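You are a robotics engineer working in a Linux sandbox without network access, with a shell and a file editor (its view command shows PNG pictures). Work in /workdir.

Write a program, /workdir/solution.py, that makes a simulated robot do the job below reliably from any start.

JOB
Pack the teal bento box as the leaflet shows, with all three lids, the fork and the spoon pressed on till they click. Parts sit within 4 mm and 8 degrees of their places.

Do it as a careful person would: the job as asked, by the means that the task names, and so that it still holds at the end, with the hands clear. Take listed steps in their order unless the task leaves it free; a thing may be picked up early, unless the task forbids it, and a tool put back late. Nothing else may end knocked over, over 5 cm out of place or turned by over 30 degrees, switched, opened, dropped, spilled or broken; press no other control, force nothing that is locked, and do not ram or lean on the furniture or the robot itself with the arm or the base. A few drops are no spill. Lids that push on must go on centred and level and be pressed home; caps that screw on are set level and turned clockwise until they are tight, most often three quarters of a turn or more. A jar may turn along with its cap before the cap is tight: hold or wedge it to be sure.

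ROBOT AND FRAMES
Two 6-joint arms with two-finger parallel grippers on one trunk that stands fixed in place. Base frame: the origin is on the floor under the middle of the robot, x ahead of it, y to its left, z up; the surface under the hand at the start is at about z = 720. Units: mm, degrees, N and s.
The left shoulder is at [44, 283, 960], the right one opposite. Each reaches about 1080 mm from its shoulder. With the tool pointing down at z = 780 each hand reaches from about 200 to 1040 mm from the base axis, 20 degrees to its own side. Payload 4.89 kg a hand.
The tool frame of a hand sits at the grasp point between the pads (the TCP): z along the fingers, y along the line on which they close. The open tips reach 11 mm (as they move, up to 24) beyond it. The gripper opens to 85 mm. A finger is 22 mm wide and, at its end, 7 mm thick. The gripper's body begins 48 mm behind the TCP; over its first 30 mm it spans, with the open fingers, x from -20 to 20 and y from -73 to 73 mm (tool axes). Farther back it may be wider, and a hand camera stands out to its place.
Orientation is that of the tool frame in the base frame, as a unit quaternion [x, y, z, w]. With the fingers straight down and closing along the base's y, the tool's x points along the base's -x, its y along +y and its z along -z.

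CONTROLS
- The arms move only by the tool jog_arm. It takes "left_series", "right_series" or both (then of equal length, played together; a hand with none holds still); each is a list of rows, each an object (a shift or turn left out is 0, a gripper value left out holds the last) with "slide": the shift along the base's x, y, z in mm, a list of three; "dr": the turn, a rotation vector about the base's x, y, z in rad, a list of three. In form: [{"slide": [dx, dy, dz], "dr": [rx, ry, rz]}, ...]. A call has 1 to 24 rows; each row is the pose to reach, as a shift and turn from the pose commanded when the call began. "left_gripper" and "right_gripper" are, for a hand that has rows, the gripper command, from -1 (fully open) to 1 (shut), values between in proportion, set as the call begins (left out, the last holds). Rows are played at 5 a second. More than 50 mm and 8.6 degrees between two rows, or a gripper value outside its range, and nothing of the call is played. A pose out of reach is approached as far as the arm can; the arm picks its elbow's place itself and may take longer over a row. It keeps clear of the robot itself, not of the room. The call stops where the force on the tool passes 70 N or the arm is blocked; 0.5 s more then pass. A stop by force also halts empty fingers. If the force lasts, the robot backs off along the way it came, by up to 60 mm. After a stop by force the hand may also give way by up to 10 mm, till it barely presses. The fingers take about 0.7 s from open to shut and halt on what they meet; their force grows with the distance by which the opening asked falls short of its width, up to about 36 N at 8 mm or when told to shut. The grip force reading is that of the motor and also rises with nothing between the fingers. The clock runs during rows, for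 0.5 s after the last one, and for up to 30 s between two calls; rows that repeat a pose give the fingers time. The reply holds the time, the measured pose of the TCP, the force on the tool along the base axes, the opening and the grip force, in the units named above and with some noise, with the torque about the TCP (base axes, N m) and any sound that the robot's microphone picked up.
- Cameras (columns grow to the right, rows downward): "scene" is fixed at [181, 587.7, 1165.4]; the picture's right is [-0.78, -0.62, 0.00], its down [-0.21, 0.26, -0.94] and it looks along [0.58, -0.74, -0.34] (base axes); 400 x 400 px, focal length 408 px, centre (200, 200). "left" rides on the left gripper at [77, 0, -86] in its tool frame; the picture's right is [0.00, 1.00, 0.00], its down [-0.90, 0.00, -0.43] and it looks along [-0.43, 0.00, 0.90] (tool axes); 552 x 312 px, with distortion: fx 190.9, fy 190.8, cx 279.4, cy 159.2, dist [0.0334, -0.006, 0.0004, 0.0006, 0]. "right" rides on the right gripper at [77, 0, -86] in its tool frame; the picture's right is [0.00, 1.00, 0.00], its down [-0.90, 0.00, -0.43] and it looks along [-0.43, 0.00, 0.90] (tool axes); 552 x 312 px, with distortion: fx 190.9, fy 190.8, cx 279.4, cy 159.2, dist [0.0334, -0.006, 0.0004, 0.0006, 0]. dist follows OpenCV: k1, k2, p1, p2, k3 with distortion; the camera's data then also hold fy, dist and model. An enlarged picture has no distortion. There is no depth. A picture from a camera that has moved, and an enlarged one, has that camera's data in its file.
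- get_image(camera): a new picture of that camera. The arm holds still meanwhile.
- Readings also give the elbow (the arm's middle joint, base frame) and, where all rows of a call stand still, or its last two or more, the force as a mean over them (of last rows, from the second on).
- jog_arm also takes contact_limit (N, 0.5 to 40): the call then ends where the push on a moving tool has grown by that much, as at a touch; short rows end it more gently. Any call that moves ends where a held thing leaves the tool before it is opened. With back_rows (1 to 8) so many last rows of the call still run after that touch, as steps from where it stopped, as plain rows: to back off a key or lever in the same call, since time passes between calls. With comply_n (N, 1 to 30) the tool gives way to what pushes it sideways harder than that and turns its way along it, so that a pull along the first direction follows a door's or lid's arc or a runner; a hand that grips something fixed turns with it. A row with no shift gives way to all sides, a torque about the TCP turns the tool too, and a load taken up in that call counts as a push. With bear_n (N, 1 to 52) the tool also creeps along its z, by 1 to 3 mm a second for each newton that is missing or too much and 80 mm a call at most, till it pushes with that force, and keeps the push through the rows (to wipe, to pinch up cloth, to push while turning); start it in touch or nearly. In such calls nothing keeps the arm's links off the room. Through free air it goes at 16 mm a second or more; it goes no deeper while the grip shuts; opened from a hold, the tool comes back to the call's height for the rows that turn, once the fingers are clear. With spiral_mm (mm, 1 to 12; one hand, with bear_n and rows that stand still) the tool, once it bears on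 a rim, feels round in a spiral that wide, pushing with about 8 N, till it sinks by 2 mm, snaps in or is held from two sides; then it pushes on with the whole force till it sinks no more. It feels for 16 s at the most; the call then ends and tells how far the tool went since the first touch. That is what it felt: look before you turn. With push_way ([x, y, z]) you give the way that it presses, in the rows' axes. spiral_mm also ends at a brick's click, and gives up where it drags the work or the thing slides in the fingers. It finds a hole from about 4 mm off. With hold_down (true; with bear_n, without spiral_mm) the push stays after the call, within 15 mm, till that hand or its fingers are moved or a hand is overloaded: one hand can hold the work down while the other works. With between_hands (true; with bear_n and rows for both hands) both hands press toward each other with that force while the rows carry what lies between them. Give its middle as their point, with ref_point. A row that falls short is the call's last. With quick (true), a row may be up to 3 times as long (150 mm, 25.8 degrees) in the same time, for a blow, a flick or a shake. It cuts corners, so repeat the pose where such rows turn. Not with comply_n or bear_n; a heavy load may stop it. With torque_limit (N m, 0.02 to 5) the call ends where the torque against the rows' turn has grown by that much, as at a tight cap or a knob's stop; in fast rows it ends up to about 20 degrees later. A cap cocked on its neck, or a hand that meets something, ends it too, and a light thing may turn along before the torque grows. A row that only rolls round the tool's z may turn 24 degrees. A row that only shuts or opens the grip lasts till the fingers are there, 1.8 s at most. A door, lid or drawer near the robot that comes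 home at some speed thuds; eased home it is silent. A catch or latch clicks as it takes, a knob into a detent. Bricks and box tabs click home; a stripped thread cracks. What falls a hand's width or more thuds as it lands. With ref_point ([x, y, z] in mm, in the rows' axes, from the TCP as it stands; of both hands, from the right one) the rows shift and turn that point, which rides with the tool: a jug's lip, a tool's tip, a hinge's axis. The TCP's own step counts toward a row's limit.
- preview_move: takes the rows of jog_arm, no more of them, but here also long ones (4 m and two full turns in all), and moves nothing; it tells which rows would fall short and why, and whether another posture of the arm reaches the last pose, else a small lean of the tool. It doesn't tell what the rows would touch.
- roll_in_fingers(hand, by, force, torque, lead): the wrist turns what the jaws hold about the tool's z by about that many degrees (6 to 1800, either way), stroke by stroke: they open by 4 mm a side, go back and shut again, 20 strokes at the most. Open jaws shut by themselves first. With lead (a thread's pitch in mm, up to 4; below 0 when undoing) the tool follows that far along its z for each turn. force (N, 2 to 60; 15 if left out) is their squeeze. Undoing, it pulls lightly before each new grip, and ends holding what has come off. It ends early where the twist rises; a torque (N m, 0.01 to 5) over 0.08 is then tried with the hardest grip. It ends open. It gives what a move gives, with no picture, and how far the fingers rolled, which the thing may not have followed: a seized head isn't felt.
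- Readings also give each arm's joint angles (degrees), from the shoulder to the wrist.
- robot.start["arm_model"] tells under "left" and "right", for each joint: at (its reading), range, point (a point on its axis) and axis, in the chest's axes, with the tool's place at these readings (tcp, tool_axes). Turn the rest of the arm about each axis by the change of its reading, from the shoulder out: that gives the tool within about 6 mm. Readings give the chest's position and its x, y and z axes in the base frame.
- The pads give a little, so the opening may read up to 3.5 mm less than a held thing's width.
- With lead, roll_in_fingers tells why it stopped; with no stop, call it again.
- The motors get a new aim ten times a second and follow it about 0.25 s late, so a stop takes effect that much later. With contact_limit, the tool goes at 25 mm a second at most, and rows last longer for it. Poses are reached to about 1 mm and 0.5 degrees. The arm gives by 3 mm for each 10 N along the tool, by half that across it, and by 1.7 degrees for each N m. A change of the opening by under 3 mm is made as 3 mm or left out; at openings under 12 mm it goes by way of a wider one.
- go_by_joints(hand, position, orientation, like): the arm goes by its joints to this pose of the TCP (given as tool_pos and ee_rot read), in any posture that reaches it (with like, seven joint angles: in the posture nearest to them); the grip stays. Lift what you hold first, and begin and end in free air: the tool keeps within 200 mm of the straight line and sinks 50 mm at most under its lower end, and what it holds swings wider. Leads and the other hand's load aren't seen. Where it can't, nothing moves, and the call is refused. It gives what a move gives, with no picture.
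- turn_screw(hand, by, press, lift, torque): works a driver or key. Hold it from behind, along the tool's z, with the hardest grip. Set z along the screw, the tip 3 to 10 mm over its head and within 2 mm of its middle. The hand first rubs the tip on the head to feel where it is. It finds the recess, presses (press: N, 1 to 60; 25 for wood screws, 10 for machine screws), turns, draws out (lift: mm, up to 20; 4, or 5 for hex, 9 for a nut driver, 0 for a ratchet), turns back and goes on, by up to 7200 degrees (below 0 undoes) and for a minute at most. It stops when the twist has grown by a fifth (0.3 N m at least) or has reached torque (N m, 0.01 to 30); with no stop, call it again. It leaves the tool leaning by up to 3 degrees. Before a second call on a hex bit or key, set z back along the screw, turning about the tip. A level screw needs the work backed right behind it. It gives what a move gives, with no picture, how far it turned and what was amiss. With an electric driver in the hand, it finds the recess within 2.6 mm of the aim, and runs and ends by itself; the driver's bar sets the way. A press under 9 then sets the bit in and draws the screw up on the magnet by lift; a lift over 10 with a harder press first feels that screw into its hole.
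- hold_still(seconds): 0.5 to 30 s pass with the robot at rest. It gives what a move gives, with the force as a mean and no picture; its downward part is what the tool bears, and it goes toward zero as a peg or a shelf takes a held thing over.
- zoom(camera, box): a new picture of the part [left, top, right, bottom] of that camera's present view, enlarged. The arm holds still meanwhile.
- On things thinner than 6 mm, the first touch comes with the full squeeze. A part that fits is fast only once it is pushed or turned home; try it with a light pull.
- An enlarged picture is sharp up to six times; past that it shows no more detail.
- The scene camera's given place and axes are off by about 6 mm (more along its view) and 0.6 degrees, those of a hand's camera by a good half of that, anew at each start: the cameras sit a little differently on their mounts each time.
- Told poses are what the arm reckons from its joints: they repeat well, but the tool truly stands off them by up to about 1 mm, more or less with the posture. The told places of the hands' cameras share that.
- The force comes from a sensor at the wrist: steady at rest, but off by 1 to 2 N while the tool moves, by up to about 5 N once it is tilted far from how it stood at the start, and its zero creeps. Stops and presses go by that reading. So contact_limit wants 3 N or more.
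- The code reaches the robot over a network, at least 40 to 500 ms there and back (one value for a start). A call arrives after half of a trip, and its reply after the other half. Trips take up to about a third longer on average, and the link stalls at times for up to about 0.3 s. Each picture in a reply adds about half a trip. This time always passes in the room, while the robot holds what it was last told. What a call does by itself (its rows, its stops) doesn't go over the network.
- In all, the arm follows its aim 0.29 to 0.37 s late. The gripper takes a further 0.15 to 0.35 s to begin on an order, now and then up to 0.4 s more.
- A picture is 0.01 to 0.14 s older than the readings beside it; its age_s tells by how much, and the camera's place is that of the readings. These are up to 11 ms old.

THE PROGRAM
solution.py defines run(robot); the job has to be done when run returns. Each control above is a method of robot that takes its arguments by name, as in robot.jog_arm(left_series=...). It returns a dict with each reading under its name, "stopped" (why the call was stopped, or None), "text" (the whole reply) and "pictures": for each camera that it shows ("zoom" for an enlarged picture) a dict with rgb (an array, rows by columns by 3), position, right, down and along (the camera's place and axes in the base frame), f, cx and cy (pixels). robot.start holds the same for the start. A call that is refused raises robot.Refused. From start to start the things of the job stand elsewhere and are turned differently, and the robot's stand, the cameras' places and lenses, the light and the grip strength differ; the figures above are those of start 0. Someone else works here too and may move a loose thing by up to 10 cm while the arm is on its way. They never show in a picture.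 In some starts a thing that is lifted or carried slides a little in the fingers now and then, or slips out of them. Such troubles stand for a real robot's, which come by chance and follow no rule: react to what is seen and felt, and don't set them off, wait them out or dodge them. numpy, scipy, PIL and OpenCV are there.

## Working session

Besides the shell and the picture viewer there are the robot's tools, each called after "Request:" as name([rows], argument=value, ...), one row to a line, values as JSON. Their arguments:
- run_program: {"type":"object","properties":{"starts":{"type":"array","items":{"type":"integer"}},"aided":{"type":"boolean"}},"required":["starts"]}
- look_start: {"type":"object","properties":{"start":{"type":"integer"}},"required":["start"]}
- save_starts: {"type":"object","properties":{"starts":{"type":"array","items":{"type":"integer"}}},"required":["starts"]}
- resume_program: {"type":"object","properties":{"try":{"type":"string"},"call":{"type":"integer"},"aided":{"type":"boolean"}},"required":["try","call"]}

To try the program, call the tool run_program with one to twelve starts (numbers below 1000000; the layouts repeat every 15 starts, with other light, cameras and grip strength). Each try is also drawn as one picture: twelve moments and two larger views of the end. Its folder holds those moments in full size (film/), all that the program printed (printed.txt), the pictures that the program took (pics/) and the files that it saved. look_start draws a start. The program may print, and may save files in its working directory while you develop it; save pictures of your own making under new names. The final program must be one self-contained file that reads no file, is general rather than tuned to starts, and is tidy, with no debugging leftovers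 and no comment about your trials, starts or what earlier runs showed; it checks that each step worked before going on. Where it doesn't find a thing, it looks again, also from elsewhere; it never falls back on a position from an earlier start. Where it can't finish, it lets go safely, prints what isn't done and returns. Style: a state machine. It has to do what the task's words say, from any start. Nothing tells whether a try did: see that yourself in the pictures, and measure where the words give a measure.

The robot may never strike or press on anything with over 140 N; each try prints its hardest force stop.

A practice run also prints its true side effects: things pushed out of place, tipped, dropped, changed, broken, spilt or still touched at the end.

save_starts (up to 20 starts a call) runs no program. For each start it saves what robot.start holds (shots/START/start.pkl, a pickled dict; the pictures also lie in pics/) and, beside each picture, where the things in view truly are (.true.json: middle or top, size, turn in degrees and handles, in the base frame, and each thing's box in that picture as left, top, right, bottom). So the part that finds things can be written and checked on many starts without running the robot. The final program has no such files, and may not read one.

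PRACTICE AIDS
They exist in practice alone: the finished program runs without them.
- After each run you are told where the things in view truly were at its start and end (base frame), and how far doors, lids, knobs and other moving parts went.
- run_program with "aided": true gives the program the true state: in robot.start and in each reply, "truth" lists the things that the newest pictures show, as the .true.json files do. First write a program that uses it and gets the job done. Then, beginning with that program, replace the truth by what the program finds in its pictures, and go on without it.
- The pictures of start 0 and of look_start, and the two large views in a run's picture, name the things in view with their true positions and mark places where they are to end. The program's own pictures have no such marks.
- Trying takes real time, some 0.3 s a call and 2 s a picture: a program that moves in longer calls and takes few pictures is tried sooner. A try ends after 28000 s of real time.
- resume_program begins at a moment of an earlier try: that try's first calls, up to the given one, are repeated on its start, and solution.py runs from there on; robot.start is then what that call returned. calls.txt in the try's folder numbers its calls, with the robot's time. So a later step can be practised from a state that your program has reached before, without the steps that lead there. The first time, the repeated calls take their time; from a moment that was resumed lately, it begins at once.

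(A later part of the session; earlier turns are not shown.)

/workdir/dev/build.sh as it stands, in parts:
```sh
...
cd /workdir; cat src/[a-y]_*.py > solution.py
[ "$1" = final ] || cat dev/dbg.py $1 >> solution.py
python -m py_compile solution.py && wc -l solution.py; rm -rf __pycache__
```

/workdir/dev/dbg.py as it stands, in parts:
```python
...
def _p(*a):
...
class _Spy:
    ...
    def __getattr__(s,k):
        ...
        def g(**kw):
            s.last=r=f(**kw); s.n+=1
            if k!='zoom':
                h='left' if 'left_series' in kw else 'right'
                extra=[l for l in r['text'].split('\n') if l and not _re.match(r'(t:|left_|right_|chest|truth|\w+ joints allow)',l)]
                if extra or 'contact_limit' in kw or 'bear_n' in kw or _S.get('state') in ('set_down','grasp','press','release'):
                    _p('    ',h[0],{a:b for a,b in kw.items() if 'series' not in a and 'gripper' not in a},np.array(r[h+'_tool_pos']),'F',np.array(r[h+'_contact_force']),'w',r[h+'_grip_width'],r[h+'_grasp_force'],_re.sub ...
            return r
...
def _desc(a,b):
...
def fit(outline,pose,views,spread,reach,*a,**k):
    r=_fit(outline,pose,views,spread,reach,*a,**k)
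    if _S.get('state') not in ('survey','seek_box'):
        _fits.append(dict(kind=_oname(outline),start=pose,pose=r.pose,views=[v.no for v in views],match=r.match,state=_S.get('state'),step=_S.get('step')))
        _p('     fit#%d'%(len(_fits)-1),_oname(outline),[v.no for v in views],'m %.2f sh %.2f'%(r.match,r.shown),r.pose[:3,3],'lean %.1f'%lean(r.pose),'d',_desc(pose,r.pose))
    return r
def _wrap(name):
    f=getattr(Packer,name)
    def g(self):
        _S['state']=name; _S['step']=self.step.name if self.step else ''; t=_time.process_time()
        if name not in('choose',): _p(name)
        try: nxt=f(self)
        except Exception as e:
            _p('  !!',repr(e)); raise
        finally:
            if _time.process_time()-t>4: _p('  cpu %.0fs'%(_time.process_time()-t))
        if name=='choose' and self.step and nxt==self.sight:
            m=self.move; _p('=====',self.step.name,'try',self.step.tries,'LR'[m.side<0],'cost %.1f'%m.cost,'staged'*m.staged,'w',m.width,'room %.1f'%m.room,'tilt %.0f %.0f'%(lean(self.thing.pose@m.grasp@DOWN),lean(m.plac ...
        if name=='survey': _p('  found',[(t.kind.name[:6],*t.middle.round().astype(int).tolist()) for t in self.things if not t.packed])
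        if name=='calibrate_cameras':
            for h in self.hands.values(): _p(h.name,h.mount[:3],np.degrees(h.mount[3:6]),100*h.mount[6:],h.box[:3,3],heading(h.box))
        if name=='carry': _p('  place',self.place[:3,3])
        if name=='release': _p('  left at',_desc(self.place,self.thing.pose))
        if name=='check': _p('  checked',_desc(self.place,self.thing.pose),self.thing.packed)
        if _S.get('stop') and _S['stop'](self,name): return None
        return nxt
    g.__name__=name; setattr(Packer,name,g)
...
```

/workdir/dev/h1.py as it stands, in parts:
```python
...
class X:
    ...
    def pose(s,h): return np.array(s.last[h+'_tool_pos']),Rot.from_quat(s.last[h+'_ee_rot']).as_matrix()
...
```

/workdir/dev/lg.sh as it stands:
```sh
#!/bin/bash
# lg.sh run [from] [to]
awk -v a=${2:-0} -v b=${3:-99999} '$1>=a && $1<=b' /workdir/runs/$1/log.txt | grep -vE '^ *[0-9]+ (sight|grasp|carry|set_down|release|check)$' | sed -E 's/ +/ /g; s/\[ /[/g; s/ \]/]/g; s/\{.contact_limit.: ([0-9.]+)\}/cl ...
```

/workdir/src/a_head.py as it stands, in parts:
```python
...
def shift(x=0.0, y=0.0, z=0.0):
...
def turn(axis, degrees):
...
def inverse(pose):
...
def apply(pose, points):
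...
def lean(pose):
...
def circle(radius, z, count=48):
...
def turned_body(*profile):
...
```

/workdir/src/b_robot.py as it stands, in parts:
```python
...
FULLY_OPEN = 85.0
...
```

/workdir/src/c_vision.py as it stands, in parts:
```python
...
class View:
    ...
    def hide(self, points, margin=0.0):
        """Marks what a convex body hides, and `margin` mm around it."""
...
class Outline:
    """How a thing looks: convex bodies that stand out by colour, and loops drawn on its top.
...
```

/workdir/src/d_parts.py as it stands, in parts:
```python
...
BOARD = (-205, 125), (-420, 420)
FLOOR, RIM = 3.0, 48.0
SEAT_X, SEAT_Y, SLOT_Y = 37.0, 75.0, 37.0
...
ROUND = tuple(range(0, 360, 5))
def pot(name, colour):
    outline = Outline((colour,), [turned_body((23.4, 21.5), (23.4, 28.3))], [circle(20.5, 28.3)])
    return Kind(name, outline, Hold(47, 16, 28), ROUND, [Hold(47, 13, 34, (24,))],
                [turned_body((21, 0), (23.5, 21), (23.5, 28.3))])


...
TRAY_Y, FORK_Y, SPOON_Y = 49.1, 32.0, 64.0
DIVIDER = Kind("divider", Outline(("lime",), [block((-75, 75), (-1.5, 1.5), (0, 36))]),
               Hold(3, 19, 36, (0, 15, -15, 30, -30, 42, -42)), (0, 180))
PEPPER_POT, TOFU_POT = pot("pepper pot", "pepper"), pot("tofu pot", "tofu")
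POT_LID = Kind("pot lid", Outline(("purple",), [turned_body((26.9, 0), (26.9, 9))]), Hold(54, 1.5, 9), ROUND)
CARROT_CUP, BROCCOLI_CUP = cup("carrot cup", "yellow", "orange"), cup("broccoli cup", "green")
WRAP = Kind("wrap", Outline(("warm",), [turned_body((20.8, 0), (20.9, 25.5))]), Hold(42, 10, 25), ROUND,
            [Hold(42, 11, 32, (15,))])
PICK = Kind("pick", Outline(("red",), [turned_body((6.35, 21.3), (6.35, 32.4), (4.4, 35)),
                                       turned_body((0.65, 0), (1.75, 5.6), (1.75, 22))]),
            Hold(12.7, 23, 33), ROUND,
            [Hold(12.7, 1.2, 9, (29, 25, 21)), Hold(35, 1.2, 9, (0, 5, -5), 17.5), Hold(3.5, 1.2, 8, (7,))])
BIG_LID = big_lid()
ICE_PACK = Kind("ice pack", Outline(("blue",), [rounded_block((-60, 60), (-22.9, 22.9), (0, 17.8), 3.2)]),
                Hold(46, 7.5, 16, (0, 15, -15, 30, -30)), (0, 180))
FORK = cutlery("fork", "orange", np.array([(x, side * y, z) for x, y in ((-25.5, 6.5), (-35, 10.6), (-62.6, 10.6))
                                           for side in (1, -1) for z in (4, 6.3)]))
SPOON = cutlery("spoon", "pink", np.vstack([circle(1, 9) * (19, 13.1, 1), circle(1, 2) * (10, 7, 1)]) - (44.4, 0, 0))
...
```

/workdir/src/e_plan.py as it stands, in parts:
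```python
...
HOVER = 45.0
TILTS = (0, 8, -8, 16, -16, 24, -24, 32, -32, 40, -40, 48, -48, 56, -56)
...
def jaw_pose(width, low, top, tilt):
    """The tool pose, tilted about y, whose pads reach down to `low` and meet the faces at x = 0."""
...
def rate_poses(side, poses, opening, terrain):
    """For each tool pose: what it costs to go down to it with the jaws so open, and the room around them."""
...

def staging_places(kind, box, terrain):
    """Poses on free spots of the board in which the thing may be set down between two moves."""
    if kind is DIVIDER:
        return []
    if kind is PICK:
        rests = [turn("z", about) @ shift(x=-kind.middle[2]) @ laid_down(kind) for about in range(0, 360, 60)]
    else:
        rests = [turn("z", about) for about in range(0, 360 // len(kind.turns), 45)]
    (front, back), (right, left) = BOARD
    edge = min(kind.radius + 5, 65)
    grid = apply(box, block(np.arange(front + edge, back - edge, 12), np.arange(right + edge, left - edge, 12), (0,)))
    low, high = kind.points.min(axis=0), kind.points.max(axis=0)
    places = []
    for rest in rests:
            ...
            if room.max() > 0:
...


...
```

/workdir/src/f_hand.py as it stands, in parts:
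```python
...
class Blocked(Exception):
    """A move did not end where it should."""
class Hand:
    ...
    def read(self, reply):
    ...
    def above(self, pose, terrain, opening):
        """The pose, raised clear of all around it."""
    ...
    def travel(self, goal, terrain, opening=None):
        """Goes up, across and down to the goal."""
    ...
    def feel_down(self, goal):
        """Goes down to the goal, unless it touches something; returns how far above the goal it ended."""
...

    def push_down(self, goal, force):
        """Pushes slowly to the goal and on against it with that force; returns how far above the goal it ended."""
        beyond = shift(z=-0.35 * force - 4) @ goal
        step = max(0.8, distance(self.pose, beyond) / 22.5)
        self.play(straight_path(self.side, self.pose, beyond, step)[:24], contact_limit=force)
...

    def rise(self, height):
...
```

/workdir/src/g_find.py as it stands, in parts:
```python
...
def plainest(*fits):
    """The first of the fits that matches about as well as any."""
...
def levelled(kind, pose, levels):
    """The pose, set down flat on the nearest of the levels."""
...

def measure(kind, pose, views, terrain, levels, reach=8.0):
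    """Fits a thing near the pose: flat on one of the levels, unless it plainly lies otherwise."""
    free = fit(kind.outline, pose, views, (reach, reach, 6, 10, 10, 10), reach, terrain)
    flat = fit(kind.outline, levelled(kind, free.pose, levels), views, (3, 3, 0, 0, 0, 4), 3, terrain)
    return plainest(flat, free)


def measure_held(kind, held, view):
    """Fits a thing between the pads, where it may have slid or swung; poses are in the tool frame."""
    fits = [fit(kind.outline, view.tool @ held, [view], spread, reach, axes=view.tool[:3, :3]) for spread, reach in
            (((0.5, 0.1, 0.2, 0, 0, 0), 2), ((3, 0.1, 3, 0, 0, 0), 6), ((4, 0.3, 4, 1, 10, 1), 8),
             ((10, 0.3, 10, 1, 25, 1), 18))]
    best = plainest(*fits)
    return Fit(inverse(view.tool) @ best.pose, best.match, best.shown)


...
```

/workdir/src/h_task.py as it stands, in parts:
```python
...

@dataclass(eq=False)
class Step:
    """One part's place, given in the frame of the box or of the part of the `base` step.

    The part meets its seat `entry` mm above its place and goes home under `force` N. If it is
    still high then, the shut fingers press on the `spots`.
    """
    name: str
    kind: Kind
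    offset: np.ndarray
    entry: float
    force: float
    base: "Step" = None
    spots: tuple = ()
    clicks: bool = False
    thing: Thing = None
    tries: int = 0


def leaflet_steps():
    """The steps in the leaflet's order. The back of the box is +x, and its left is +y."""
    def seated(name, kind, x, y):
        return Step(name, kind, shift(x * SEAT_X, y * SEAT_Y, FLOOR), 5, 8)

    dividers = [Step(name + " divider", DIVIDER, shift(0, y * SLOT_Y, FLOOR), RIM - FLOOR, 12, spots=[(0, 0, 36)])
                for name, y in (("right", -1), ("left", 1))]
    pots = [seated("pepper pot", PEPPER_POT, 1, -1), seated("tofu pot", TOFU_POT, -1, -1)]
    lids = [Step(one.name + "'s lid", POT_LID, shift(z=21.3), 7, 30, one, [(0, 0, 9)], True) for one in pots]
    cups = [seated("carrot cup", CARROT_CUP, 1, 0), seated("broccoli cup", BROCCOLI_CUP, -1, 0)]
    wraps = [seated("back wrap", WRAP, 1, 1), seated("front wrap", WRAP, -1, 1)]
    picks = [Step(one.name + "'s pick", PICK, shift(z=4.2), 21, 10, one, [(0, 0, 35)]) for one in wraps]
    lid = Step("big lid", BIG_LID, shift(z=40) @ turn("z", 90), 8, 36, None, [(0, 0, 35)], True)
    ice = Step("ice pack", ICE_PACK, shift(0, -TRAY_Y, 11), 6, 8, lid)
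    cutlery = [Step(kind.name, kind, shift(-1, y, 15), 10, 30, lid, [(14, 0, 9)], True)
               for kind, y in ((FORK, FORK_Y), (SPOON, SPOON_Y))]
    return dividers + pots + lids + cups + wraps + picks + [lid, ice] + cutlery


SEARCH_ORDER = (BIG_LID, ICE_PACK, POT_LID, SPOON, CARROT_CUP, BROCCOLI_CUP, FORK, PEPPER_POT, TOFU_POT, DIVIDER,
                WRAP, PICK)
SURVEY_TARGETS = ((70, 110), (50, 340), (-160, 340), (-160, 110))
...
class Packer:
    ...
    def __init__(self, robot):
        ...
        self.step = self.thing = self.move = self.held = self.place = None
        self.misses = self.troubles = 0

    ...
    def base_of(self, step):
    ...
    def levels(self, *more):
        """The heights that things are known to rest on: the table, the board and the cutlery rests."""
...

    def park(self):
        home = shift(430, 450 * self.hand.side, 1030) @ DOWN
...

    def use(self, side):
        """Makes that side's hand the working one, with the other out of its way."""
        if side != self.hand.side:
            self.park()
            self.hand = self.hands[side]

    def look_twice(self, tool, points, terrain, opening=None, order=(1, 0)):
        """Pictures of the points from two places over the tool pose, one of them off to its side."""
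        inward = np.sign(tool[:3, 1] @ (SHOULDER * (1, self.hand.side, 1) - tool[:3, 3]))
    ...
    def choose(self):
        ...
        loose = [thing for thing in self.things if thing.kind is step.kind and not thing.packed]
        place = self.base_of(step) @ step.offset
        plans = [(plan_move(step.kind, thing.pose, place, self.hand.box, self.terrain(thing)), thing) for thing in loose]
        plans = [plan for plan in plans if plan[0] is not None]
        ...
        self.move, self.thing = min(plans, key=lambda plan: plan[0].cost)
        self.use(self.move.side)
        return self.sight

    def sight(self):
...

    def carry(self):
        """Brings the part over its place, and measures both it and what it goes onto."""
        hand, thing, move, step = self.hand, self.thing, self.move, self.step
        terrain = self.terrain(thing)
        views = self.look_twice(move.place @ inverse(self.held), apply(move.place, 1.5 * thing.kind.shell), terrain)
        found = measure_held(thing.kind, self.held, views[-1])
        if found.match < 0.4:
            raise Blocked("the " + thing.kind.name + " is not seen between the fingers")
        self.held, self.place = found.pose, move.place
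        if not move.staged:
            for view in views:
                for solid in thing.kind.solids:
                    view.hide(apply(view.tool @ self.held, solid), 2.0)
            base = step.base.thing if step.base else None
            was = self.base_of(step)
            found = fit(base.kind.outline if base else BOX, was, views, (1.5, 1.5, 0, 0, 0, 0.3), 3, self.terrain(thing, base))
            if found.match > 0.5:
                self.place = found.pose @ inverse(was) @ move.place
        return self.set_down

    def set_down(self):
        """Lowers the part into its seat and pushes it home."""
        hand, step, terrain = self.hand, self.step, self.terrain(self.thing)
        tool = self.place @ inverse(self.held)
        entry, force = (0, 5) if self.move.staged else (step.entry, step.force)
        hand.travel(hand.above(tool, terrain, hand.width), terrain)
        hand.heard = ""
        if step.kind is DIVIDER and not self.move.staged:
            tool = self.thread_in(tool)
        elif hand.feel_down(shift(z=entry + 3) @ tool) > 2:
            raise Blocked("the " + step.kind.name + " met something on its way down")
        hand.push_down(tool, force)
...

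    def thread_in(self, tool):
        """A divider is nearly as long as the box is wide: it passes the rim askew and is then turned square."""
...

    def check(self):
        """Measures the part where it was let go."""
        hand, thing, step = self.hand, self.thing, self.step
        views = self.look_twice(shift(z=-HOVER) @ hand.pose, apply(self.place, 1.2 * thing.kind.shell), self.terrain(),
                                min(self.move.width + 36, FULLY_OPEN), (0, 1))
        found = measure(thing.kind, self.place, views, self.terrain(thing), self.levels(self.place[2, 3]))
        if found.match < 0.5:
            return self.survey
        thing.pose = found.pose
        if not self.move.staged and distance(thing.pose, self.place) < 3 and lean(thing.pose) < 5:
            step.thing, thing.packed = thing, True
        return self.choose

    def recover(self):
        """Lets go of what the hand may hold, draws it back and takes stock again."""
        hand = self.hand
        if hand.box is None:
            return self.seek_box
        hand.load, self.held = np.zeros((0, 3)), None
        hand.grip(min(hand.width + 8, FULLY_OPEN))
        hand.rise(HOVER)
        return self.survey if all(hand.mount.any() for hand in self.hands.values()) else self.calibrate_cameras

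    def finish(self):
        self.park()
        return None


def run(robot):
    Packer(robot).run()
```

```bash
cd /workdir && python - <<'E'
s=open('src/d_parts.py').read()
s=s.replace("FLOOR, RIM = 3.0, 48.0","FLOOR, RIM = 4.0, 48.0")
s=s.replace("outline = Outline((colour,), [turned_body((23.4, 21.5), (23.4, 28.3))], [circle(20.5, 28.3)])",
"outline = Outline((colour,), [turned_body((23.6, 21.3), (23.6, 28.3))], [circle(23.6, 28.3), circle(21, 28.3)],\n                      [turned_body((21.3, 0), (21.3, 22))])")
open('src/d_parts.py','w').write(s)

s=open('src/g_find.py').read()
a=s.index('def measure(kind'); b=s.index('def measure_held')
s=s[:a]+'''def measure(kind, pose, views, terrain, levels, reach=8.0):
    """Fits a thing near the pose: flat on one of the levels, unless it plainly lies otherwise."""
    def flat_from(start, reach):
        return fit(kind.outline, levelled(kind, start, levels), views, (reach, reach, 0, 0, 0, 10), reach, terrain)

    def free_from(start, reach):
        return fit(kind.outline, start, views, (reach, reach, reach, 10, 10, 10), reach, terrain)

    flat = flat_from(pose, reach)
    free = max(free_from(flat.pose, 3), free_from(pose, 3), free_from(pose, reach), key=lambda one: one.match)
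    return plainest(flat, flat_from(free.pose, 2), free)


'''+s[b:]
s=s.replace('''    fits = [fit(kind.outline, view.tool @ held, [view], spread, reach, axes=view.tool[:3, :3]) for spread, reach in
            (((0.5, 0.1, 0.2, 0, 0, 0), 2), ((3, 0.1, 3, 0, 0, 0), 6), ((4, 0.3, 4, 1, 10, 1), 8),
             ((10, 0.3, 10, 1, 25, 1), 18))]
    best = plainest(*fits)
''','''    fits = []
    for spread, reach in (((0.5, 0.1, 0.2, 0, 0, 0), 2), ((3, 0.1, 3, 0, 0, 0), 6), ((4, 0.3, 4, 1, 10, 1), 4),
                          ((6, 0.3, 6, 1, 15, 1), 9), ((10, 0.3, 10, 1, 25, 1), 18)):
        fits.append(fit(kind.outline, view.tool @ held, [view], spread, reach, axes=view.tool[:3, :3]))
    best = plainest(*fits)
''')
open('src/g_find.py','w').write(s)

s=open('src/f_hand.py').read()
s=s.replace("beyond = shift(z=-0.35 * force - 4) @ goal","beyond = shift(z=-0.6 * force - 3) @ goal")
open('src/f_hand.py','w').write(s)

s=open('src/e_plan.py').read()
s=s.replace('''def staging_places(''','''def plan_press(point, side, terrain):
    """The best tool pose for pressing down on the point with the shut fingers' tips, or None."""
    poses = np.array([shift(*point) @ turn("z", about) @ jaw_pose(0, 0, 2.0, tilt)
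                      for about in ROUND[::3] for tilt in TILTS[:9]])
    costs = rate_poses(side, shift(z=1) @ poses, 0, terrain)[0]
    return poses[np.argmin(costs)] if np.isfinite(costs.min()) else None


def staging_places(''')
open('src/e_plan.py','w').write(s)

s=open('src/h_task.py').read()
a=s.index('@dataclass(eq=False)\nclass Step'); b=s.index('SEARCH_ORDER =')
s=s[:a]+'''@dataclass(eq=False)
class Step:
    """One part's place, given in the frame of the box or of the part of the `base` step.

    The part meets its seat `entry` mm above its place, and the jaws let go of it `short` mm above
    it. If it is then too high or has yet to click, the shut fingers press on its `spots`.
    """
    name: str
    kind: Kind
    offset: np.ndarray
    entry: float
    base: "Step" = None
    short: float = 0.0
    spots: tuple = ()
    force: float = 15.0
    clicks: bool = False
    thing: Thing = None
    tries: int = 0


def leaflet_steps():
    """The steps in the leaflet's order. The back of the box is +x, and its left is +y."""
    def seated(name, kind, x, y):
        return Step(name, kind, shift(x * SEAT_X, y * SEAT_Y, FLOOR), 5)

    dividers = [Step(name + " divider", DIVIDER, shift(0, y * SLOT_Y, FLOOR), RIM - FLOOR, spots=[(0, 0, 36)])
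                for name, y in (("right", -1), ("left", 1))]
    pots = [seated("pepper pot", PEPPER_POT, 1, -1), seated("tofu pot", TOFU_POT, -1, -1)]
    lids = [Step(one.name + "'s lid", POT_LID, shift(z=21.3), 7, one, 0, [(0, 0, 9.5)], 35, True) for one in pots]
    cups = [seated("carrot cup", CARROT_CUP, 1, 0), seated("broccoli cup", BROCCOLI_CUP, -1, 0)]
    wraps = [seated("back wrap", WRAP, 1, 1), seated("front wrap", WRAP, -1, 1)]
    picks = [Step(one.name + "'s pick", PICK, shift(z=4.2), 21, one, 8, [(0, 0, 35)], 12) for one in wraps]
    lid = Step("big lid", BIG_LID, shift(z=40) @ turn("z", 90), 8, None, 0, [(0, 0, 35)], 38, True)
    ice = Step("ice pack", ICE_PACK, shift(0, -TRAY_Y, 11), 6, lid)
    cutlery = [Step(kind.name, kind, shift(-1, y, 15), 10, lid, 0, [(14, 0, 9.2)], 35, True)
               for kind, y in ((FORK, FORK_Y), (SPOON, SPOON_Y))]
    return dividers + pots + lids + cups + wraps + picks + [lid, ice] + cutlery


'''+s[b:]
s=s.replace('''            self.park()
            self.hand = self.hands[side]
''','''            self.park()
            before, self.hand = self.hand, self.hands[side]
            for thing in self.things:
                thing.pose = self.hand.box @ inverse(before.box) @ thing.pose
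''')
s=s.replace('''        place = self.base_of(step) @ step.offset
        plans =''','''        loose = [thing for thing in loose if self.over_box(thing)] or loose
        place = self.base_of(step) @ step.offset @ shift(z=step.short)
        plans =''')
s=s.replace('''        self.use(self.move.side)
        return self.sight
''','''        self.move.place = inverse(self.hand.box) @ self.move.place
        self.use(self.move.side)
        self.move.place = self.hand.box @ self.move.place
        self.presses = 0
        return self.sight
''')
s=s.replace('''    def park(self):''','''    def over_box(self, thing):
        return bool(np.all(np.abs(apply(inverse(self.hand.box), thing.middle)[:2]) < (85, 120)))

    def park(self):''')
a=s.index('    def carry(self)'); b=s.index('    def thread_in')
s=s[:a]+'''    def carry(self):
        """Brings the part over its place, and measures both it and what it goes onto."""
        hand, thing, move, step = self.hand, self.thing, self.move, self.step
        view, = self.look_twice(move.place @ inverse(self.held), apply(move.place, 1.3 * thing.kind.shell),
                                self.terrain(thing), order=(0,))
        found = measure_held(thing.kind, self.held, view)
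        self.held, self.place = found.pose if found.match > 0.5 else self.held, move.place
        if step.base and not move.staged:
            for solid in thing.kind.solids:
                view.hide(apply(view.tool @ self.held, solid), 2.0)
            base = step.base.thing
            found = fit(base.kind.outline, base.pose, [view], (1, 1, 0, 0, 0, 0.3), 2.4, self.terrain(thing, base))
            if found.match > 0.6 and found.shown > 0.2:
                self.place, base.pose = found.pose @ inverse(base.pose) @ move.place, found.pose
        return self.set_down

    def set_down(self):
        """Lowers the part into its seat."""
        hand, step, terrain = self.hand, self.step, self.terrain(self.thing)
        tool = self.place @ inverse(self.held)
        entry = 0 if self.move.staged else step.entry - step.short
        hand.travel(hand.above(tool, terrain, hand.width), terrain)
        hand.heard = ""
        if step.kind is DIVIDER and not self.move.staged:
            tool = self.thread_in(tool)
        elif hand.feel_down(shift(z=entry + 3) @ tool) > 2:
            raise Blocked("the " + step.kind.name + " met something on its way down")
        hand.push_down(tool, 5 if self.move.staged else 10, not step.short)
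        return self.release

'''+s[b:]
a=s.index('    def check(self)'); b=s.index('    def recover')
s=s[:a]+'''    def check(self):
        """Measures the part where it was let go."""
        hand, thing, step = self.hand, self.thing, self.step
        views = self.look_twice(shift(z=-HOVER) @ hand.pose, apply(self.place, 1.2 * thing.kind.shell), self.terrain(),
                                min(self.move.width + 36, FULLY_OPEN), (0, 1))
        home = self.place if self.move.staged else self.base_of(step) @ step.offset
        found = measure(thing.kind, thing.pose, views, self.terrain(thing), self.levels(home[2, 3]))
        if found.match < 0.5:
            return self.survey
        thing.pose = found.pose
        aside, high = np.linalg.norm((thing.pose - home)[:2, 3]), thing.pose[2, 3] - home[2, 3]
        if self.move.staged or aside > 3 or lean(thing.pose) > 10 or high > step.entry + 2:
            return self.choose
        if high < 1.5 and lean(thing.pose) < 4 and ("click" in hand.heard or not step.clicks):
            step.thing, thing.packed = thing, True
        elif step.spots and self.presses < 2:
            return self.press
        return self.choose

    def press(self):
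        """Presses the part home with the shut fingers."""
        hand, thing, step = self.hand, self.thing, self.step
        self.presses += 1
        for spot in step.spots:
            tool = plan_press(apply(thing.pose, spot), hand.side, self.terrain())
            if tool is None:
                return self.choose
            hand.travel(hand.above(tool, self.terrain(), 0), self.terrain(), 0)
            hand.feel_down(shift(z=3) @ tool)
            depth = thing.pose[2, 3] - (self.base_of(step) @ step.offset)[2, 3]
            hand.push_down(shift(z=-depth) @ tool, step.force)
            thing.pose = shift(z=np.clip(hand.pose[2, 3] - tool[2, 3], -depth, 0)) @ thing.pose
            hand.rise(HOVER)
        return self.check

'''+s[b:]
s=s.replace("self.misses = self.troubles = 0","self.misses = self.troubles = self.presses = 0")
open('src/h_task.py','w').write(s)
s=open('src/f_hand.py').read()
s=s.replace('''    def push_down(self, goal, force):
        """Pushes slowly to the goal and on against it with that force; returns how far above the goal it ended."""
        beyond = shift(z=-0.6 * force - 3) @ goal
''','''    def push_down(self, goal, force, firm=True):
        """Pushes slowly to the goal, if firm on against it, with that force; returns how far above it it ended."""
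        beyond = shift(z=(-0.6 * force - 3) * firm) @ goal
''')
open('src/f_hand.py','w').write(s)
s=open('dev/dbg.py').read()
s=s.replace("""        _p('     fit#%d'""","""        if _S.get('deep',0)==0: _p('     fit#%d'""")
s=s.replace("def _wrap(name):","""def _quiet(name):
    f=globals()[name]
    def g(*a,**k):
        n=len(_fits); _S['deep']=1
        try: r=f(*a,**k)
        finally: _S['deep']=0
        F=_fits[n:]; i=next((j for j,x in enumerate(F) if x['match']==r.match and (name!='measure' or x['pose'] is r.pose)),0)
        if F: _p('     fit#%d'%(n+i),name,F[i]['views'],'m',' '.join(('*' if j==i else '')+'%.0f'%(100*x['match']) for j,x in enumerate(F)),'sh %.2f'%r.shown,F[i]['pose'][:3,3],'lean %.1f'%lean(F[i]['pose']),'d',_desc(a[1] if name=='measure' else F[0]['start'],F[i]['pose']))
        return r
    globals()[name]=g
_quiet('measure'); _quiet('measure_held')
def _wrap(name):""")
s=s.replace("if name=='check': _p('  checked',_desc(self.place,self.thing.pose),self.thing.packed)","if name=='check': _p('  checked',_desc(self.place,self.thing.pose),self.thing.packed,'->',nxt.__name__)")
s=s.replace("""if name=='carry': _p('  place',self.place[:3,3])""","")
s=s.replace("""            if k!='zoom':
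""","""            if 'click' in r['text'] or 'thud' in r['text']: _p('   SOUND',[l for l in r['text'].split('\\n') if 'click' in l or 'thud' in l])
            if k!='zoom':
""")
s=s.replace("""|the force on the tool changed by as much as was asked'""","""|the force on the tool changed by as much as was asked|: ; the commanded pose now lies.*got|; the commanded pose now lies.*got'""")
s=s.replace("""_S.get('state') in ('set_down','grasp','press','release'):""","""(_S.get('state') in ('grasp','release') and len(kw.get(h+'_series',()))==4):""")
open('dev/dbg.py','w').write(s)
E
cat > dev/x_stop.py <<'E'
def _stop(self,name):
    if name=='check' and not self.thing.packed and not self.move.staged and (self.presses>=2 or (self.step.tries>=2 and not self.step.spots)):
        _p('  SKIP'); self.step.thing=self.thing; self.thing.packed=True; _S['skip']=1
    return self.troubles>=3 or (self.step is not None and self.step.tries>=5)
_S['stop']=_stop
E
dev/build.sh dev/x_stop.py
```

```text
1523 solution.py
```

Request:
run_program(starts=[1,2,3,5,6], aided=true)

```text
start 1: the program ran to its end; ended at 478 s after 238 calls; force stops 0; side effects: none; picture: runs/017_start1/film.png
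truly, at the start (base frame, mm): green box divider middle [867.0, 265.0, 747.0], turned -90.0 degrees; green box divider middle [867.0, 230.0, 747.0], turned -90.0 degrees; tofu spread pot middle [986.0, 177.0, 739.0], turned 94.0 degrees; pepper spread pot middle [936.0, 46.0, 743.0], turned 36.0 degrees; green broccoli cup middle [863.0, 158.0, 747.0], turned -81.0 degrees; yellow carrot cup middle [664.0, 218.0, 747.0], turned -14.0 degrees; pinwheel wrap middle [652.0, -99.0, 742.0], turned 2.0 degrees; red food pick middle [769.0, 103.0, 735.0], turned 91.0 degrees; pinwheel wrap middle [822.0, 83.0, 742.0], turned 77.0 degrees; red food pick middle [835.0, 37.0, 735.0], turned -84.0 degrees; blue ice pack middle [674.0, -224.0, 738.0], turned 32.0 degrees; purple pot lid middle [744.0, 191.0, 734.0], turned 78.0 degrees; purple pot lid middle [650.0, 43.0, 734.0], turned 167.0 degrees; green bento lid middle [901.0, -455.0, 746.0], turned -88.0 degrees; orange lunch fork middle [747.0, -406.0, 741.0], turned -90.0 degrees; pink lunch spoon middle [687.0, -406.0, 741.0], turned -90.0 degrees
truly, at the end (base frame, mm): green box divider middle [848.0, -93.0, 751.0], turned -90.0 degrees; green box divider middle [848.0, -167.0, 751.0], turned -90.0 degrees; tofu spread pot middle [811.0, -205.0, 747.0], turned 8.0 degrees; pepper spread pot middle [885.0, -206.0, 747.0], turned -42.0 degrees; green broccoli cup middle [863.0, 158.0, 747.0], turned -81.0 degrees; yellow carrot cup middle [664.0, 218.0, 747.0], turned -14.0 degrees; pinwheel wrap middle [652.0, -99.0, 742.0], turned 2.0 degrees; red food pick middle [769.0, 105.0, 735.0], turned 91.0 degrees; pinwheel wrap middle [822.0, 83.0, 742.0], turned 77.0 degrees; red food pick middle [835.0, 39.0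, 735.0], turned -84.0 degrees; blue ice pack middle [674.0, -224.0, 738.0], turned 32.0 degrees; purple pot lid middle [885.0, -206.0, 771.0], turned 101.0 degrees; purple pot lid middle [885.0, -206.0, 761.0], turned -173.0 degrees; green bento lid middle [901.0, -455.0, 746.0], turned -88.0 degrees; orange lunch fork middle [747.0, -406.0, 741.0], turned -90.0 degrees; pink lunch spoon middle [687.0, -406.0, 741.0], turned -90.0 degrees
Trouble: stopped in row 6 (left hand): the held thing left the tool; the commanded pose is now the measured one
Not done: pepper pot's lid, tofu pot's lid, carrot cup, broccoli cup, back wrap, front wrap, back wrap's pick, front wrap's pick, big lid, ice pack, fork, spoon

start 2: the program ran to its end; ended at 455 s after 195 calls; force stops 0; side effects: none; picture: runs/017_start2/film.png
truly, at the start (base frame, mm): green box divider middle [817.0, 365.0, 747.0], turned -90.0 degrees; green box divider middle [817.0, 330.0, 747.0], turned -90.0 degrees; tofu spread pot middle [714.0, 245.0, 743.0], turned -101.0 degrees; pepper spread pot middle [909.0, 161.0, 743.0], turned -14.0 degrees; green broccoli cup middle [835.0, 238.0, 747.0], turned -147.0 degrees; yellow carrot cup middle [797.0, 165.0, 747.0], turned -90.0 degrees; pinwheel wrap middle [611.0, 295.0, 742.0], turned -12.0 degrees; red food pick middle [706.0, 318.0, 735.0], turned 95.0 degrees; pinwheel wrap middle [706.0, 128.0, 742.0], turned -155.0 degrees; red food pick middle [778.0, -164.0, 735.0], turned 107.0 degrees; blue ice pack middle [607.0, -122.0, 738.0], turned 71.0 degrees; purple pot lid middle [914.0, 252.0, 734.0], turned 177.0 degrees; purple pot lid middle [609.0, 108.0, 734.0], turned 92.0 degrees; green bento lid middle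 [848.0, -373.0, 746.0], turned 95.0 degrees; orange lunch fork middle [697.0, -306.0, 741.0], turned -90.0 degrees; pink lunch spoon middle [637.0, -306.0, 741.0], turned -90.0 degrees
truly, at the end (base frame, mm): green box divider middle [798.0, 7.0, 751.0], turned -90.0 degrees; green box divider middle [798.0, -68.0, 751.0], turned -90.0 degrees; tofu spread pot middle [761.0, -105.0, 747.0], turned -148.0 degrees; pepper spread pot middle [835.0, -106.0, 747.0], turned -61.0 degrees; green broccoli cup middle [835.0, 238.0, 747.0], turned -147.0 degrees; yellow carrot cup middle [797.0, 165.0, 747.0], turned -90.0 degrees; pinwheel wrap middle [611.0, 295.0, 742.0], turned -12.0 degrees; red food pick middle [706.0, 316.0, 735.0], turned 95.0 degrees; pinwheel wrap middle [706.0, 128.0, 742.0], turned -155.0 degrees; red food pick middle [778.0, -166.0, 735.0], turned 107.0 degrees; blue ice pack middle [607.0, -122.0, 738.0], turned 71.0 degrees; purple pot lid middle [834.0, -107.0, 771.0], turned -171.0 degrees; purple pot lid middle [835.0, -107.0, 761.0], turned 94.0 degrees; green bento lid middle [848.0, -373.0, 746.0], turned 95.0 degrees; orange lunch fork middle [697.0, -306.0, 741.0], turned -90.0 degrees; pink lunch spoon middle [637.0, -306.0, 741.0], turned -90.0 degrees
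Not done: pepper pot's lid, tofu pot's lid, carrot cup, broccoli cup, back wrap, front wrap, back wrap's pick, front wrap's pick, big lid, ice pack, fork, spoon

start 3: the program ran to its end; ended at 395 s after 211 calls; force stops 0; side effects: none; picture: runs/017_start3/film.png
truly, at the start (base frame, mm): green box divider middle [817.0, 315.0, 747.0], turned -90.0 degrees; green box divider middle [817.0, 280.0, 747.0], turned -90.0 degrees; tofu spread pot middle [935.0, 203.0, 739.0], turned 64.0 degrees; pepper spread pot middle [877.0, 115.0, 743.0], turned -90.0 degrees; green broccoli cup middle [790.0, 229.0, 747.0], turned -61.0 degrees; yellow carrot cup middle [653.0, 279.0, 747.0], turned 172.0 degrees; pinwheel wrap middle [708.0, 134.0, 742.0], turned 92.0 degrees; red food pick middle [817.0, 121.0, 735.0], turned -127.0 degrees; pinwheel wrap middle [581.0, 254.0, 739.0], turned 21.0 degrees; red food pick middle [790.0, 61.0, 735.0], turned 173.0 degrees; blue ice pack middle [614.0, -195.0, 738.0], turned 57.0 degrees; purple pot lid middle [586.0, -45.0, 732.0], turned -91.0 degrees; purple pot lid middle [616.0, 93.0, 734.0], turned -103.0 degrees; green bento lid middle [829.0, -360.0, 746.0], turned -90.0 degrees; orange lunch fork middle [697.0, -356.0, 741.0], turned -90.0 degrees; pink lunch spoon middle [637.0, -356.0, 741.0], turned -90.0 degrees
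truly, at the end (base frame, mm): green box divider middle [799.0, -44.0, 751.0], turned -90.0 degrees; green box divider middle [800.0, -118.0, 751.0], turned -90.0 degrees; tofu spread pot middle [763.0, -157.0, 747.0], turned -34.0 degrees; pepper spread pot middle [837.0, -155.0, 747.0], turned -155.0 degrees; green broccoli cup middle [790.0, 229.0, 747.0], turned -61.0 degrees; yellow carrot cup middle [653.0, 279.0, 747.0], turned 172.0 degrees; pinwheel wrap middle [708.0, 134.0, 742.0], turned 92.0 degrees; red food pick middle [818.0, 122.0, 735.0], turned -127.0 degrees; pinwheel wrap middle [581.0, 254.0, 739.0], turned 21.0 degrees; red food pick middle [788.0, 61.0, 735.0], turned 173.0 degrees; blue ice pack middle [614.0, -195.0, 738.0], turned 57.0 degrees; purple pot lid middle [844.0, -147.0, 770.0], turned -75.0 degrees; purple pot lid middle [837.0, -155.0, 761.0], turned -85.0 degrees; green bento lid middle [829.0, -360.0, 746.0], turned -90.0 degrees; orange lunch fork middle [697.0, -356.0, 741.0], turned -90.0 degrees; pink lunch spoon middle [637.0, -356.0, 741.0], turned -90.0 degrees
Trouble: the pot lid met something on its way down
Not done: pepper pot's lid, tofu pot's lid, carrot cup, broccoli cup, back wrap, front wrap, back wrap's pick, front wrap's pick, big lid, ice pack, fork, spoon

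start 5: the program ran to its end; ended at 535 s after 274 calls; force stops 0; side effects: none; picture: runs/017_start5/film.png
truly, at the start (base frame, mm): green box divider middle [917.0, 315.0, 747.0], turned -90.0 degrees; green box divider middle [917.0, 280.0, 747.0], turned -90.0 degrees; tofu spread pot middle [1016.0, 196.0, 743.0], turned 151.0 degrees; pepper spread pot middle [977.0, 115.0, 743.0], turned -90.0 degrees; green broccoli cup middle [923.0, 202.0, 747.0], turned 116.0 degrees; yellow carrot cup middle [862.0, 88.0, 747.0], turned -123.0 degrees; pinwheel wrap middle [725.0, 266.0, 742.0], turned -12.0 degrees; red food pick middle [808.0, 98.0, 735.0], turned -87.0 degrees; pinwheel wrap middle [697.0, -41.0, 742.0], turned 25.0 degrees; red food pick middle [781.0, -110.0, 735.0], turned -2.0 degrees; blue ice pack middle [716.0, -160.0, 738.0], turned 173.0 degrees; purple pot lid middle [801.0, 224.0, 734.0], turned 3.0 degrees; purple pot lid middle [759.0, 40.0, 734.0], turned 151.0 degrees; green bento lid middle [929.0, -360.0, 746.0], turned -90.0 degrees; orange lunch fork middle [797.0, -356.0, 741.0], turned -90.0 degrees; pink lunch spoon middle [737.0, -356.0, 741.0], turned -90.0 degrees
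truly, at the end (base frame, mm): green box divider middle [898.0, -43.0, 751.0], turned -90.0 degrees; green box divider middle [898.0, -117.0, 751.0], turned -90.0 degrees; tofu spread pot middle [861.0, -155.0, 747.0], turned 8.0 degrees; pepper spread pot middle [936.0, -155.0, 747.0], turned -82.0 degrees; green broccoli cup middle [923.0, 202.0, 747.0], turned 116.0 degrees; yellow carrot cup middle [862.0, 88.0, 747.0], turned -123.0 degrees; pinwheel wrap middle [725.0, 266.0, 742.0], turned -12.0 degrees; red food pick middle [808.0, 100.0, 735.0], turned -87.0 degrees; pinwheel wrap middle [697.0, -41.0, 742.0], turned 25.0 degrees; red food pick middle [783.0, -110.0, 735.0], turned -2.0 degrees; blue ice pack middle [716.0, -160.0, 738.0], turned 173.0 degrees; purple pot lid middle [934.0, -154.0, 770.0], turned -88.0 degrees; purple pot lid middle [936.0, -155.0, 760.0], turned 177.0 degrees; green bento lid middle [929.0, -360.0, 746.0], turned -90.0 degrees; orange lunch fork middle [797.0, -356.0, 741.0], turned -90.0 degrees; pink lunch spoon middle [737.0, -356.0, 741.0], turned -90.0 degrees
Not done: pepper pot's lid, tofu pot's lid, carrot cup, broccoli cup, back wrap, front wrap, back wrap's pick, front wrap's pick, big lid, ice pack, fork, spoon

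start 6: the program ran to its end; ended at 466 s after 237 calls; force stops 0; side effects: none; picture: runs/017_start6/film.png
truly, at the start (base frame, mm): green box divider middle [917.0, 215.0, 747.0], turned -90.0 degrees; green box divider middle [917.0, 180.0, 747.0], turned -90.0 degrees; tofu spread pot middle [675.0, 141.0, 739.0], turned -138.0 degrees; pepper spread pot middle [817.0, -4.0, 743.0], turned 139.0 degrees; green broccoli cup middle [882.0, 75.0, 747.0], turned -76.0 degrees; yellow carrot cup middle [763.0, 193.0, 747.0], turned 20.0 degrees; pinwheel wrap middle [893.0, -12.0, 742.0], turned -22.0 degrees; red food pick middle [919.0, -321.0, 735.0], turned 115.0 degrees; pinwheel wrap middle [702.0, -138.0, 742.0], turned -95.0 degrees; red food pick middle [753.0, 102.0, 735.0], turned 10.0 degrees; blue ice pack middle [746.0, -270.0, 738.0], turned -54.0 degrees; purple pot lid middle [998.0, 39.0, 734.0], turned 92.0 degrees; purple pot lid middle [678.0, -23.0, 731.0], turned -84.0 degrees; green bento lid middle [924.0, -518.0, 746.0], turned -99.0 degrees; orange lunch fork middle [797.0, -456.0, 741.0], turned -90.0 degrees; pink lunch spoon middle [737.0, -456.0, 741.0], turned -90.0 degrees
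truly, at the end (base frame, mm): green box divider middle [898.0, -143.0, 751.0], turned -90.0 degrees; green box divider middle [899.0, -217.0, 751.0], turned -90.0 degrees; tofu spread pot middle [861.0, -256.0, 747.0], turned 136.0 degrees; pepper spread pot middle [936.0, -255.0, 747.0], turned 172.0 degrees; green broccoli cup middle [882.0, 75.0, 747.0], turned -76.0 degrees; yellow carrot cup middle [763.0, 193.0, 747.0], turned 20.0 degrees; pinwheel wrap middle [893.0, -12.0, 742.0], turned -22.0 degrees; red food pick middle [918.0, -320.0, 735.0], turned 115.0 degrees; pinwheel wrap middle [702.0, -138.0, 742.0], turned -95.0 degrees; red food pick middle [751.0, 102.0, 735.0], turned 10.0 degrees; blue ice pack middle [746.0, -270.0, 738.0], turned -54.0 degrees; purple pot lid middle [860.0, -255.0, 761.0], turned 130.0 degrees; purple pot lid middle [936.0, -255.0, 760.0], turned -173.0 degrees; green bento lid middle [924.0, -518.0, 746.0], turned -99.0 degrees; orange lunch fork middle [797.0, -456.0, 741.0], turned -90.0 degrees; pink lunch spoon middle [737.0, -456.0, 741.0], turned -90.0 degrees
Trouble: the pot lid met something on its way down
Not done: tofu pot's lid, carrot cup, broccoli cup, back wrap, front wrap, back wrap's pick, front wrap's pick, big lid, ice pack, fork, spoon
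```

```bash
cd /workdir; dev/lg.sh 017_start6 100 | grep -v found | cut -c1-190| head -75; grep -h -A14 "lid try 1" runs/017_start1/log.txt | head -20 | sed -E 's/ +/ /g' | cut -c1-170; grep -h -B8 '!!' runs/017_start1/log.txt | sed -E 's/ +/ /g'| cut -c1-170
```

```text
 100 r [817.3 -4.3 766.] F [0.3 -0.1 -0.3] w 46.5 35.2 
 102 fit#36 measure_held [31] m 38 *97 87 87 87 sh 0.60 [934.2 -256. 794.1] lean 0.1 d [-0. -0. 5.2] rot [0. 0. 0.]
 104 r cl6 [934.1 -256.1 772.8] F [-0.2 -0.2 -0.3] w 46.0 34.3 
 105 r cl10 [934.1 -255.4 765.2] F [0.7 -0.3 0.3] w 46.0 34.2 row 20 : 
 106 r [934. -255.4 764.7] F [0.3 -0.4 -0.6] w 55.5 0.1 
 107 r [934.1 -255.6 809.4] F [0. 0. -0.5] w 55.5 0.0 
 107 left at [-0.2 0.3 0.4] rot [-0. -0. -0.]
 111 fit#40 measure [32, 33] m *94 94 94 94 94 sh 1.00 [934.1 -256.1 733.2] lean 0.0 d [0.3 -0.5 -0.4] rot [0. 0. 0.9]
 111 checked [0.1 -0.2 0.] rot [0. 0. 0.8] True -> choose
 111 ===== tofu pot try 1 R cost 4.9 w 47 room 14.0 tilt 3 0 [672.7 140.7 734.8]
 115 fit#46 measure [34, 35] m 45 *96 96 96 51 sh 1.00 [678.7 140.4 725.6] lean 15.3 d [5.3 -0.1 5.] rot [-0.5 -12.7 5.3]
 117 r cl6 [669.3 140.7 761.2] F [0.9 -0.8 -0.6] w 66.5 0.1 
 118 r [669.8 140.3 761.4] F [0.2 -0.9 1.3] w 46.5 35.1 
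 120 fit#50 measure_held [36] m *99 99 97 98 94 sh 0.62 [859.6 -255.8 788.9] lean 0.2 d [0.1 -0.2 0.1] rot [-0. -0. 0.]
 122 r cl6 [859.9 -256. 777.9] F [0. -0.5 0.] w 46.5 35.6 
 123 r cl10 [860.6 -255.6 770.2] F [0. -0.6 0.9] w 46.5 35.3 row 19 : 
 124 r [859. -255.9 769.1] F [0. -0.3 -0.1] w 56.0 0.1 
 125 r [859.5 -255.9 814.3] F [0.3 0.3 -0.5] w 56.0 0.0 
 125 left at [0.3 0.7 0.3] rot [0.2 0.1 0.1]
 129 fit#55 measure [37, 38] m *98 97 97 97 98 sh 1.00 [859.4 -255.5 733.2] lean 0.0 d [-1. -0.3 -0.3] rot [-0.2 -0.1 4.2]
 129 checked [-0.7 0.3 0.] rot [0. 0. 4.4] True -> choose
 129 ===== pepper pot's lid try 1 R cost 9.6 w 54 room 14.0 tilt 13 0 [677.4 -23.3 729.8]
 133 fit#61 measure [39, 40] m 53 *91 90 90 54 sh 1.00 [678.8 -23.7 726.2] lean 12.7 d [0.4 -0.3 0.8] rot [-0.5 0.6 0.8]
 135 r cl6 [673.3 -22.8 746.9] F [0.4 0. -0.3] w 72.8 0.0 
 136 r [673.3 -22.8 746.9] F [-0.2 -0.7 -0.2] w 52.5 29.2 
 138 fit#65 measure_held [41] m *100 100 100 100 100 sh 0.69 [934.9 -256.6 789.3] lean 0.1 d [-0.1 0.1 0.1] rot [-0. -0. -0.]
 138 fit#70 PEPPER_POT [41] m 0.54 sh 0.28 [933.9 -255.8 733.2] lean 0.0 d [-0.2 0.3 -0.] rot [-0. -0. 0.]
 140 r cl6 [934.3 -256. 785.6] F [0.2 -0.4 -0.1] w 52.5 28.7 
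 141 r cl10 [934.1 -255.9 777.9] F [0.8 0.1 0.9] w 52.5 29.1 row 19 : 
 142 r [934. -255.8 777.6] F [0.2 -0.6 0.2] w 60.0 0.0 
 143 r [933.8 -256.4 822.6] F [0. -0.4 -0.5] w 60.0 0.0 
 143 left at [0. 0.1 2.] rot [0.2 -0.3 0.1]
 147 fit#73 measure [42, 43] m 52 79 *80 79 54 sh 1.00 [934. -255.8 756.6] lean 0.4 d [-0.2 0.2 0.1] rot [-0.4 0. -1.8]
 147 checked [-0.1 0.3 2.2] rot [-0.2 -0.3 -1.7] False -> press
 147 press
 149 r cl6 [936.5 -255.6 793.3] F [0.7 -0.1 -0.3] w 0.0 29.0 
 150 r cl35 [937.8 -255.6 790.2] F [0.9 0.9 3.5] w 0.0 25.8 heard: snap | row 23 : 
 155 fit#76 measure [44, 45] m *71 70 70 70 71 sh 1.00 [936.1 -255.8 754.5] lean 0.0 d [2.1 0. -2.] rot [0.2 0.3 6.1]
 155 checked [2. 0.3 0.] rot [-0. 0. 4.4] False -> press
 155 press
 157 r cl6 [938.5 -255.8 791.4] F [0.2 -0.3 -0.1] w 0.0 20.7 
 158 r cl35 [939.5 -255.2 789.9] F [-1.6 0.1 3.2] w 0.0 25.7 row 21 : 
 163 fit#81 measure [46, 47] m *69 70 70 70 69 sh 1.00 [937.4 -255.6 754.5] lean 0.0 d [1.3 0.2 0.] rot [0. -0. -2.6]
 163 checked [3.3 0.5 0.] rot [0. 0. 1.8] False -> choose
 163 SKIP
 164 ===== tofu pot's lid try 1 L cost 17.2 staged w 54 room 14.0 tilt 31 32 [997. 39.2 734.6]
 168 fit#86 measure [48, 49] m *98 97 97 97 97 sh 1.00 [997.9 38.8 729.] lean 0.0 d [0.9 -0.6 -1.2] rot [-2.8 0.4 -3.4]
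 170 l cl6 [994.2 41.5 750.3] F [0. -0.5 -1.5] w 71.2 0.0 
 171 l [994.1 41.8 751.9] F [-1.2 0.3 1.3] w 53.2 28.5 
 173 fit#92 measure_held [50] m 73 *100 99 99 99 sh 0.75 [723.1 -4.1 777.] lean 0.3 d [-1.2 0.6 1.5] rot [-0. -0. 0.]
 175 l cl6 [720.6 -2.6 753.] F [-1. -1. -0.8] w 53.2 28.8 
 176 l cl5 [721. -2.3 752.5] F [0. -1.2 0.3] w 53.2 28.6 row 6 : 
 177 l [721.9 -2.7 752.2] F [-0.3 -0.7 -1.8] w 72.5 0.1 
 178 l [721.8 -2.7 796.9] F [-0.5 -1.1 -0.3] w 72.5 0.0 
 178 left at [0.1 0.1 2.1] rot [0.4 0. -0.3]
 182 fit#96 measure [51, 52] m *99 98 99 99 99 sh 1.00 [726.1 -4.7 729.] lean 0.0 d [1.9 -1. -2.1] rot [-0.4 -0. -2.3]
 182 checked [2. -0.9 0.] rot [0. -0. -2.6] False -> choose
 183 ===== tofu pot's lid try 2 R cost 11.7 w 54 room 14.0 tilt 0 0 [726.7 -5.3 733.7]
 187 fit#101 measure [53, 54] m *92 92 92 92 92 sh 1.00 [726.5 -5. 729.2] lean 0.0 d [-0.2 0.3 0.] rot [-0. 0. 5.3]
 189 r cl6 [726.4 -4.6 750.7] F [0. -0.3 0.1] w 73.2 0.1 
 190 r [726.4 -4.6 750.7] F [-0.1 0. 0.1] w 52.8 35.6 
 192 fit#107 measure_held [55] m 72 *97 98 97 98 sh 0.69 [859.3 -256. 790.4] lean 0.1 d [-0. -0. 1.6] rot [-0. -0. 0.]
 192 fit#111 TOFU_POT [55] m 0.90 sh 0.22 [860.3 -255.9 733.2] lean 0.0 d [0.9 -0.3 0.] rot [0. 0. 0.]
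 194 r cl6 [860.1 -256.3 784.3] F [-0.1 -0.4 0.] w 52.8 35.9 
 195 r cl10 [860.5 -255.9 777.] F [-0.3 -0.7 2.3] w 52.8 35.3 row 17 : 
 196 r [859.8 -255.4 776.] F [0.2 -0.9 -0.6] w 59.5 0.0 
 197 r [859.5 -255.2 820.7] F [-0.7 -0.6 -0.4] w 60.0 0.0 
 197 left at [0.1 -0.2 2.6] rot [-0.2 0.3 0.1]
 201 fit#114 measure [56, 57] m 45 70 *76 73 45 sh 1.00 [859.6 -256.2 760.1] lean 10.0 d [-0.7 -0.1 2.9] rot [-4. 8.8 3.4]
 201 checked [-0.6 -0.3 5.6] rot [-4.2 9.1 3.5] False -> press
 201 press
 201 ===== tofu pot's lid try 3 R cost 12.8 w 54 room 3.7 tilt 14 8 [860.3 -255.9 764.5]
 205 fit#120 measure [58, 59] m 26 78 82 *83 14 sh 1.00 [860.2 -255.7 757.2] lean 5.1 d [0.6 0.5 -2.9] rot [4.4 -3.9 -2.6]
 205 ===== tofu pot's lid try 4 R cost 14.7 w 54 room 2.1 tilt 5 0 [860.6 -255.8 761.7]
 209 fit#125 measure [60, 61] m 36 62 72 *74 7 sh 1.00 [859.7 -256.3 759.8] lean 10.4 d [-0.5 -0.5 2.6] rot [-5.1 4.1 1.]
 180 ===== pepper pot's lid try 1 R cost 10.1 w 54 room 14.0 tilt 4 0 [650.1 42.7 734.8]
 180 sight
 184 fit#85 measure [56, 57] m *97 97 97 97 97 sh 1.00 [649.7 42.5 729.4] lean 0.0 d [-0.4 -0.5 -0.9] rot [-3.8 0.4 0.3]
 184 grasp
 186 r {'contact_limit': 6} [649.3 42.4 750.8] F [-0.5 0.7 -0.7] w 72.8 0.1 
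 187 r {} [649.4 42.5 750.8] F [-0.2 0.8 -0.2] w 53.6 23.6 
 187 carry
 189 fit#90 measure_held [58] m *92 96 96 96 96 sh 0.71 [ 884.4 -205.4 789.3] lean 0.2 d [0.3 0.3 0.2] rot [ 0. -0. 0.]
 189 fit#95 PEPPER_POT [58] m 0.91 sh 0.25 [ 884.4 -206.4 733.4] lean 0.0 d [ 0. -0.8 -0. ] rot [0. 0. 0.]
 189 set_down
 191 r {'contact_limit': 6} [ 883.8 -206.8 786. ] F [-0.2 0.9 -0.7] w 53.6 24.5 
 192 r {'contact_limit': 10} [ 884.4 -206.6 777.2] F [-1. 1.2 1. ] w 53.6 23.9 stopped in row 20 : 
 192 release
 193 r {} [ 883.5 -207.2 776.6] F [-0.4 0.7 -0.3] w 59.5 0.1 
 194 r {} [ 883.7 -206.8 821.9] F [-0.4 0.5 -1. ] w 59.5 0.0 
 49 ===== right divider try 1 L cost 6.5 w 3 room 13.0 tilt 24 24 [866.8 231.8 747.4]
 49 sight
 53 fit#1 measure [19, 20] m 76 *85 85 84 76 sh 0.85 [867.8 229.7 729.4] lean 1.2 d [ 1.1 -2.5 0. ] rot [-2.8 -0.5 -0.2]
 53 grasp
 55 l {'contact_limit': 6} [847.7 230.9 772.2] F [-0.9 0.3 0.8] w 21.6 0.2 
 56 l {} [847.7 231. 772.1] F [-1.3 0.7 0.3] w 2.9 23.2 
 56 carry
 57 l {} [843.3 142.7 831.7] F [-0.9 1. 0. ] w 0.0 23.1 stopped in row 6 : the held thing left the tool
 57 !! Blocked('stopped in row 6 (left hand): the held thing left the tool; the commanded pose is now the measured one')
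```

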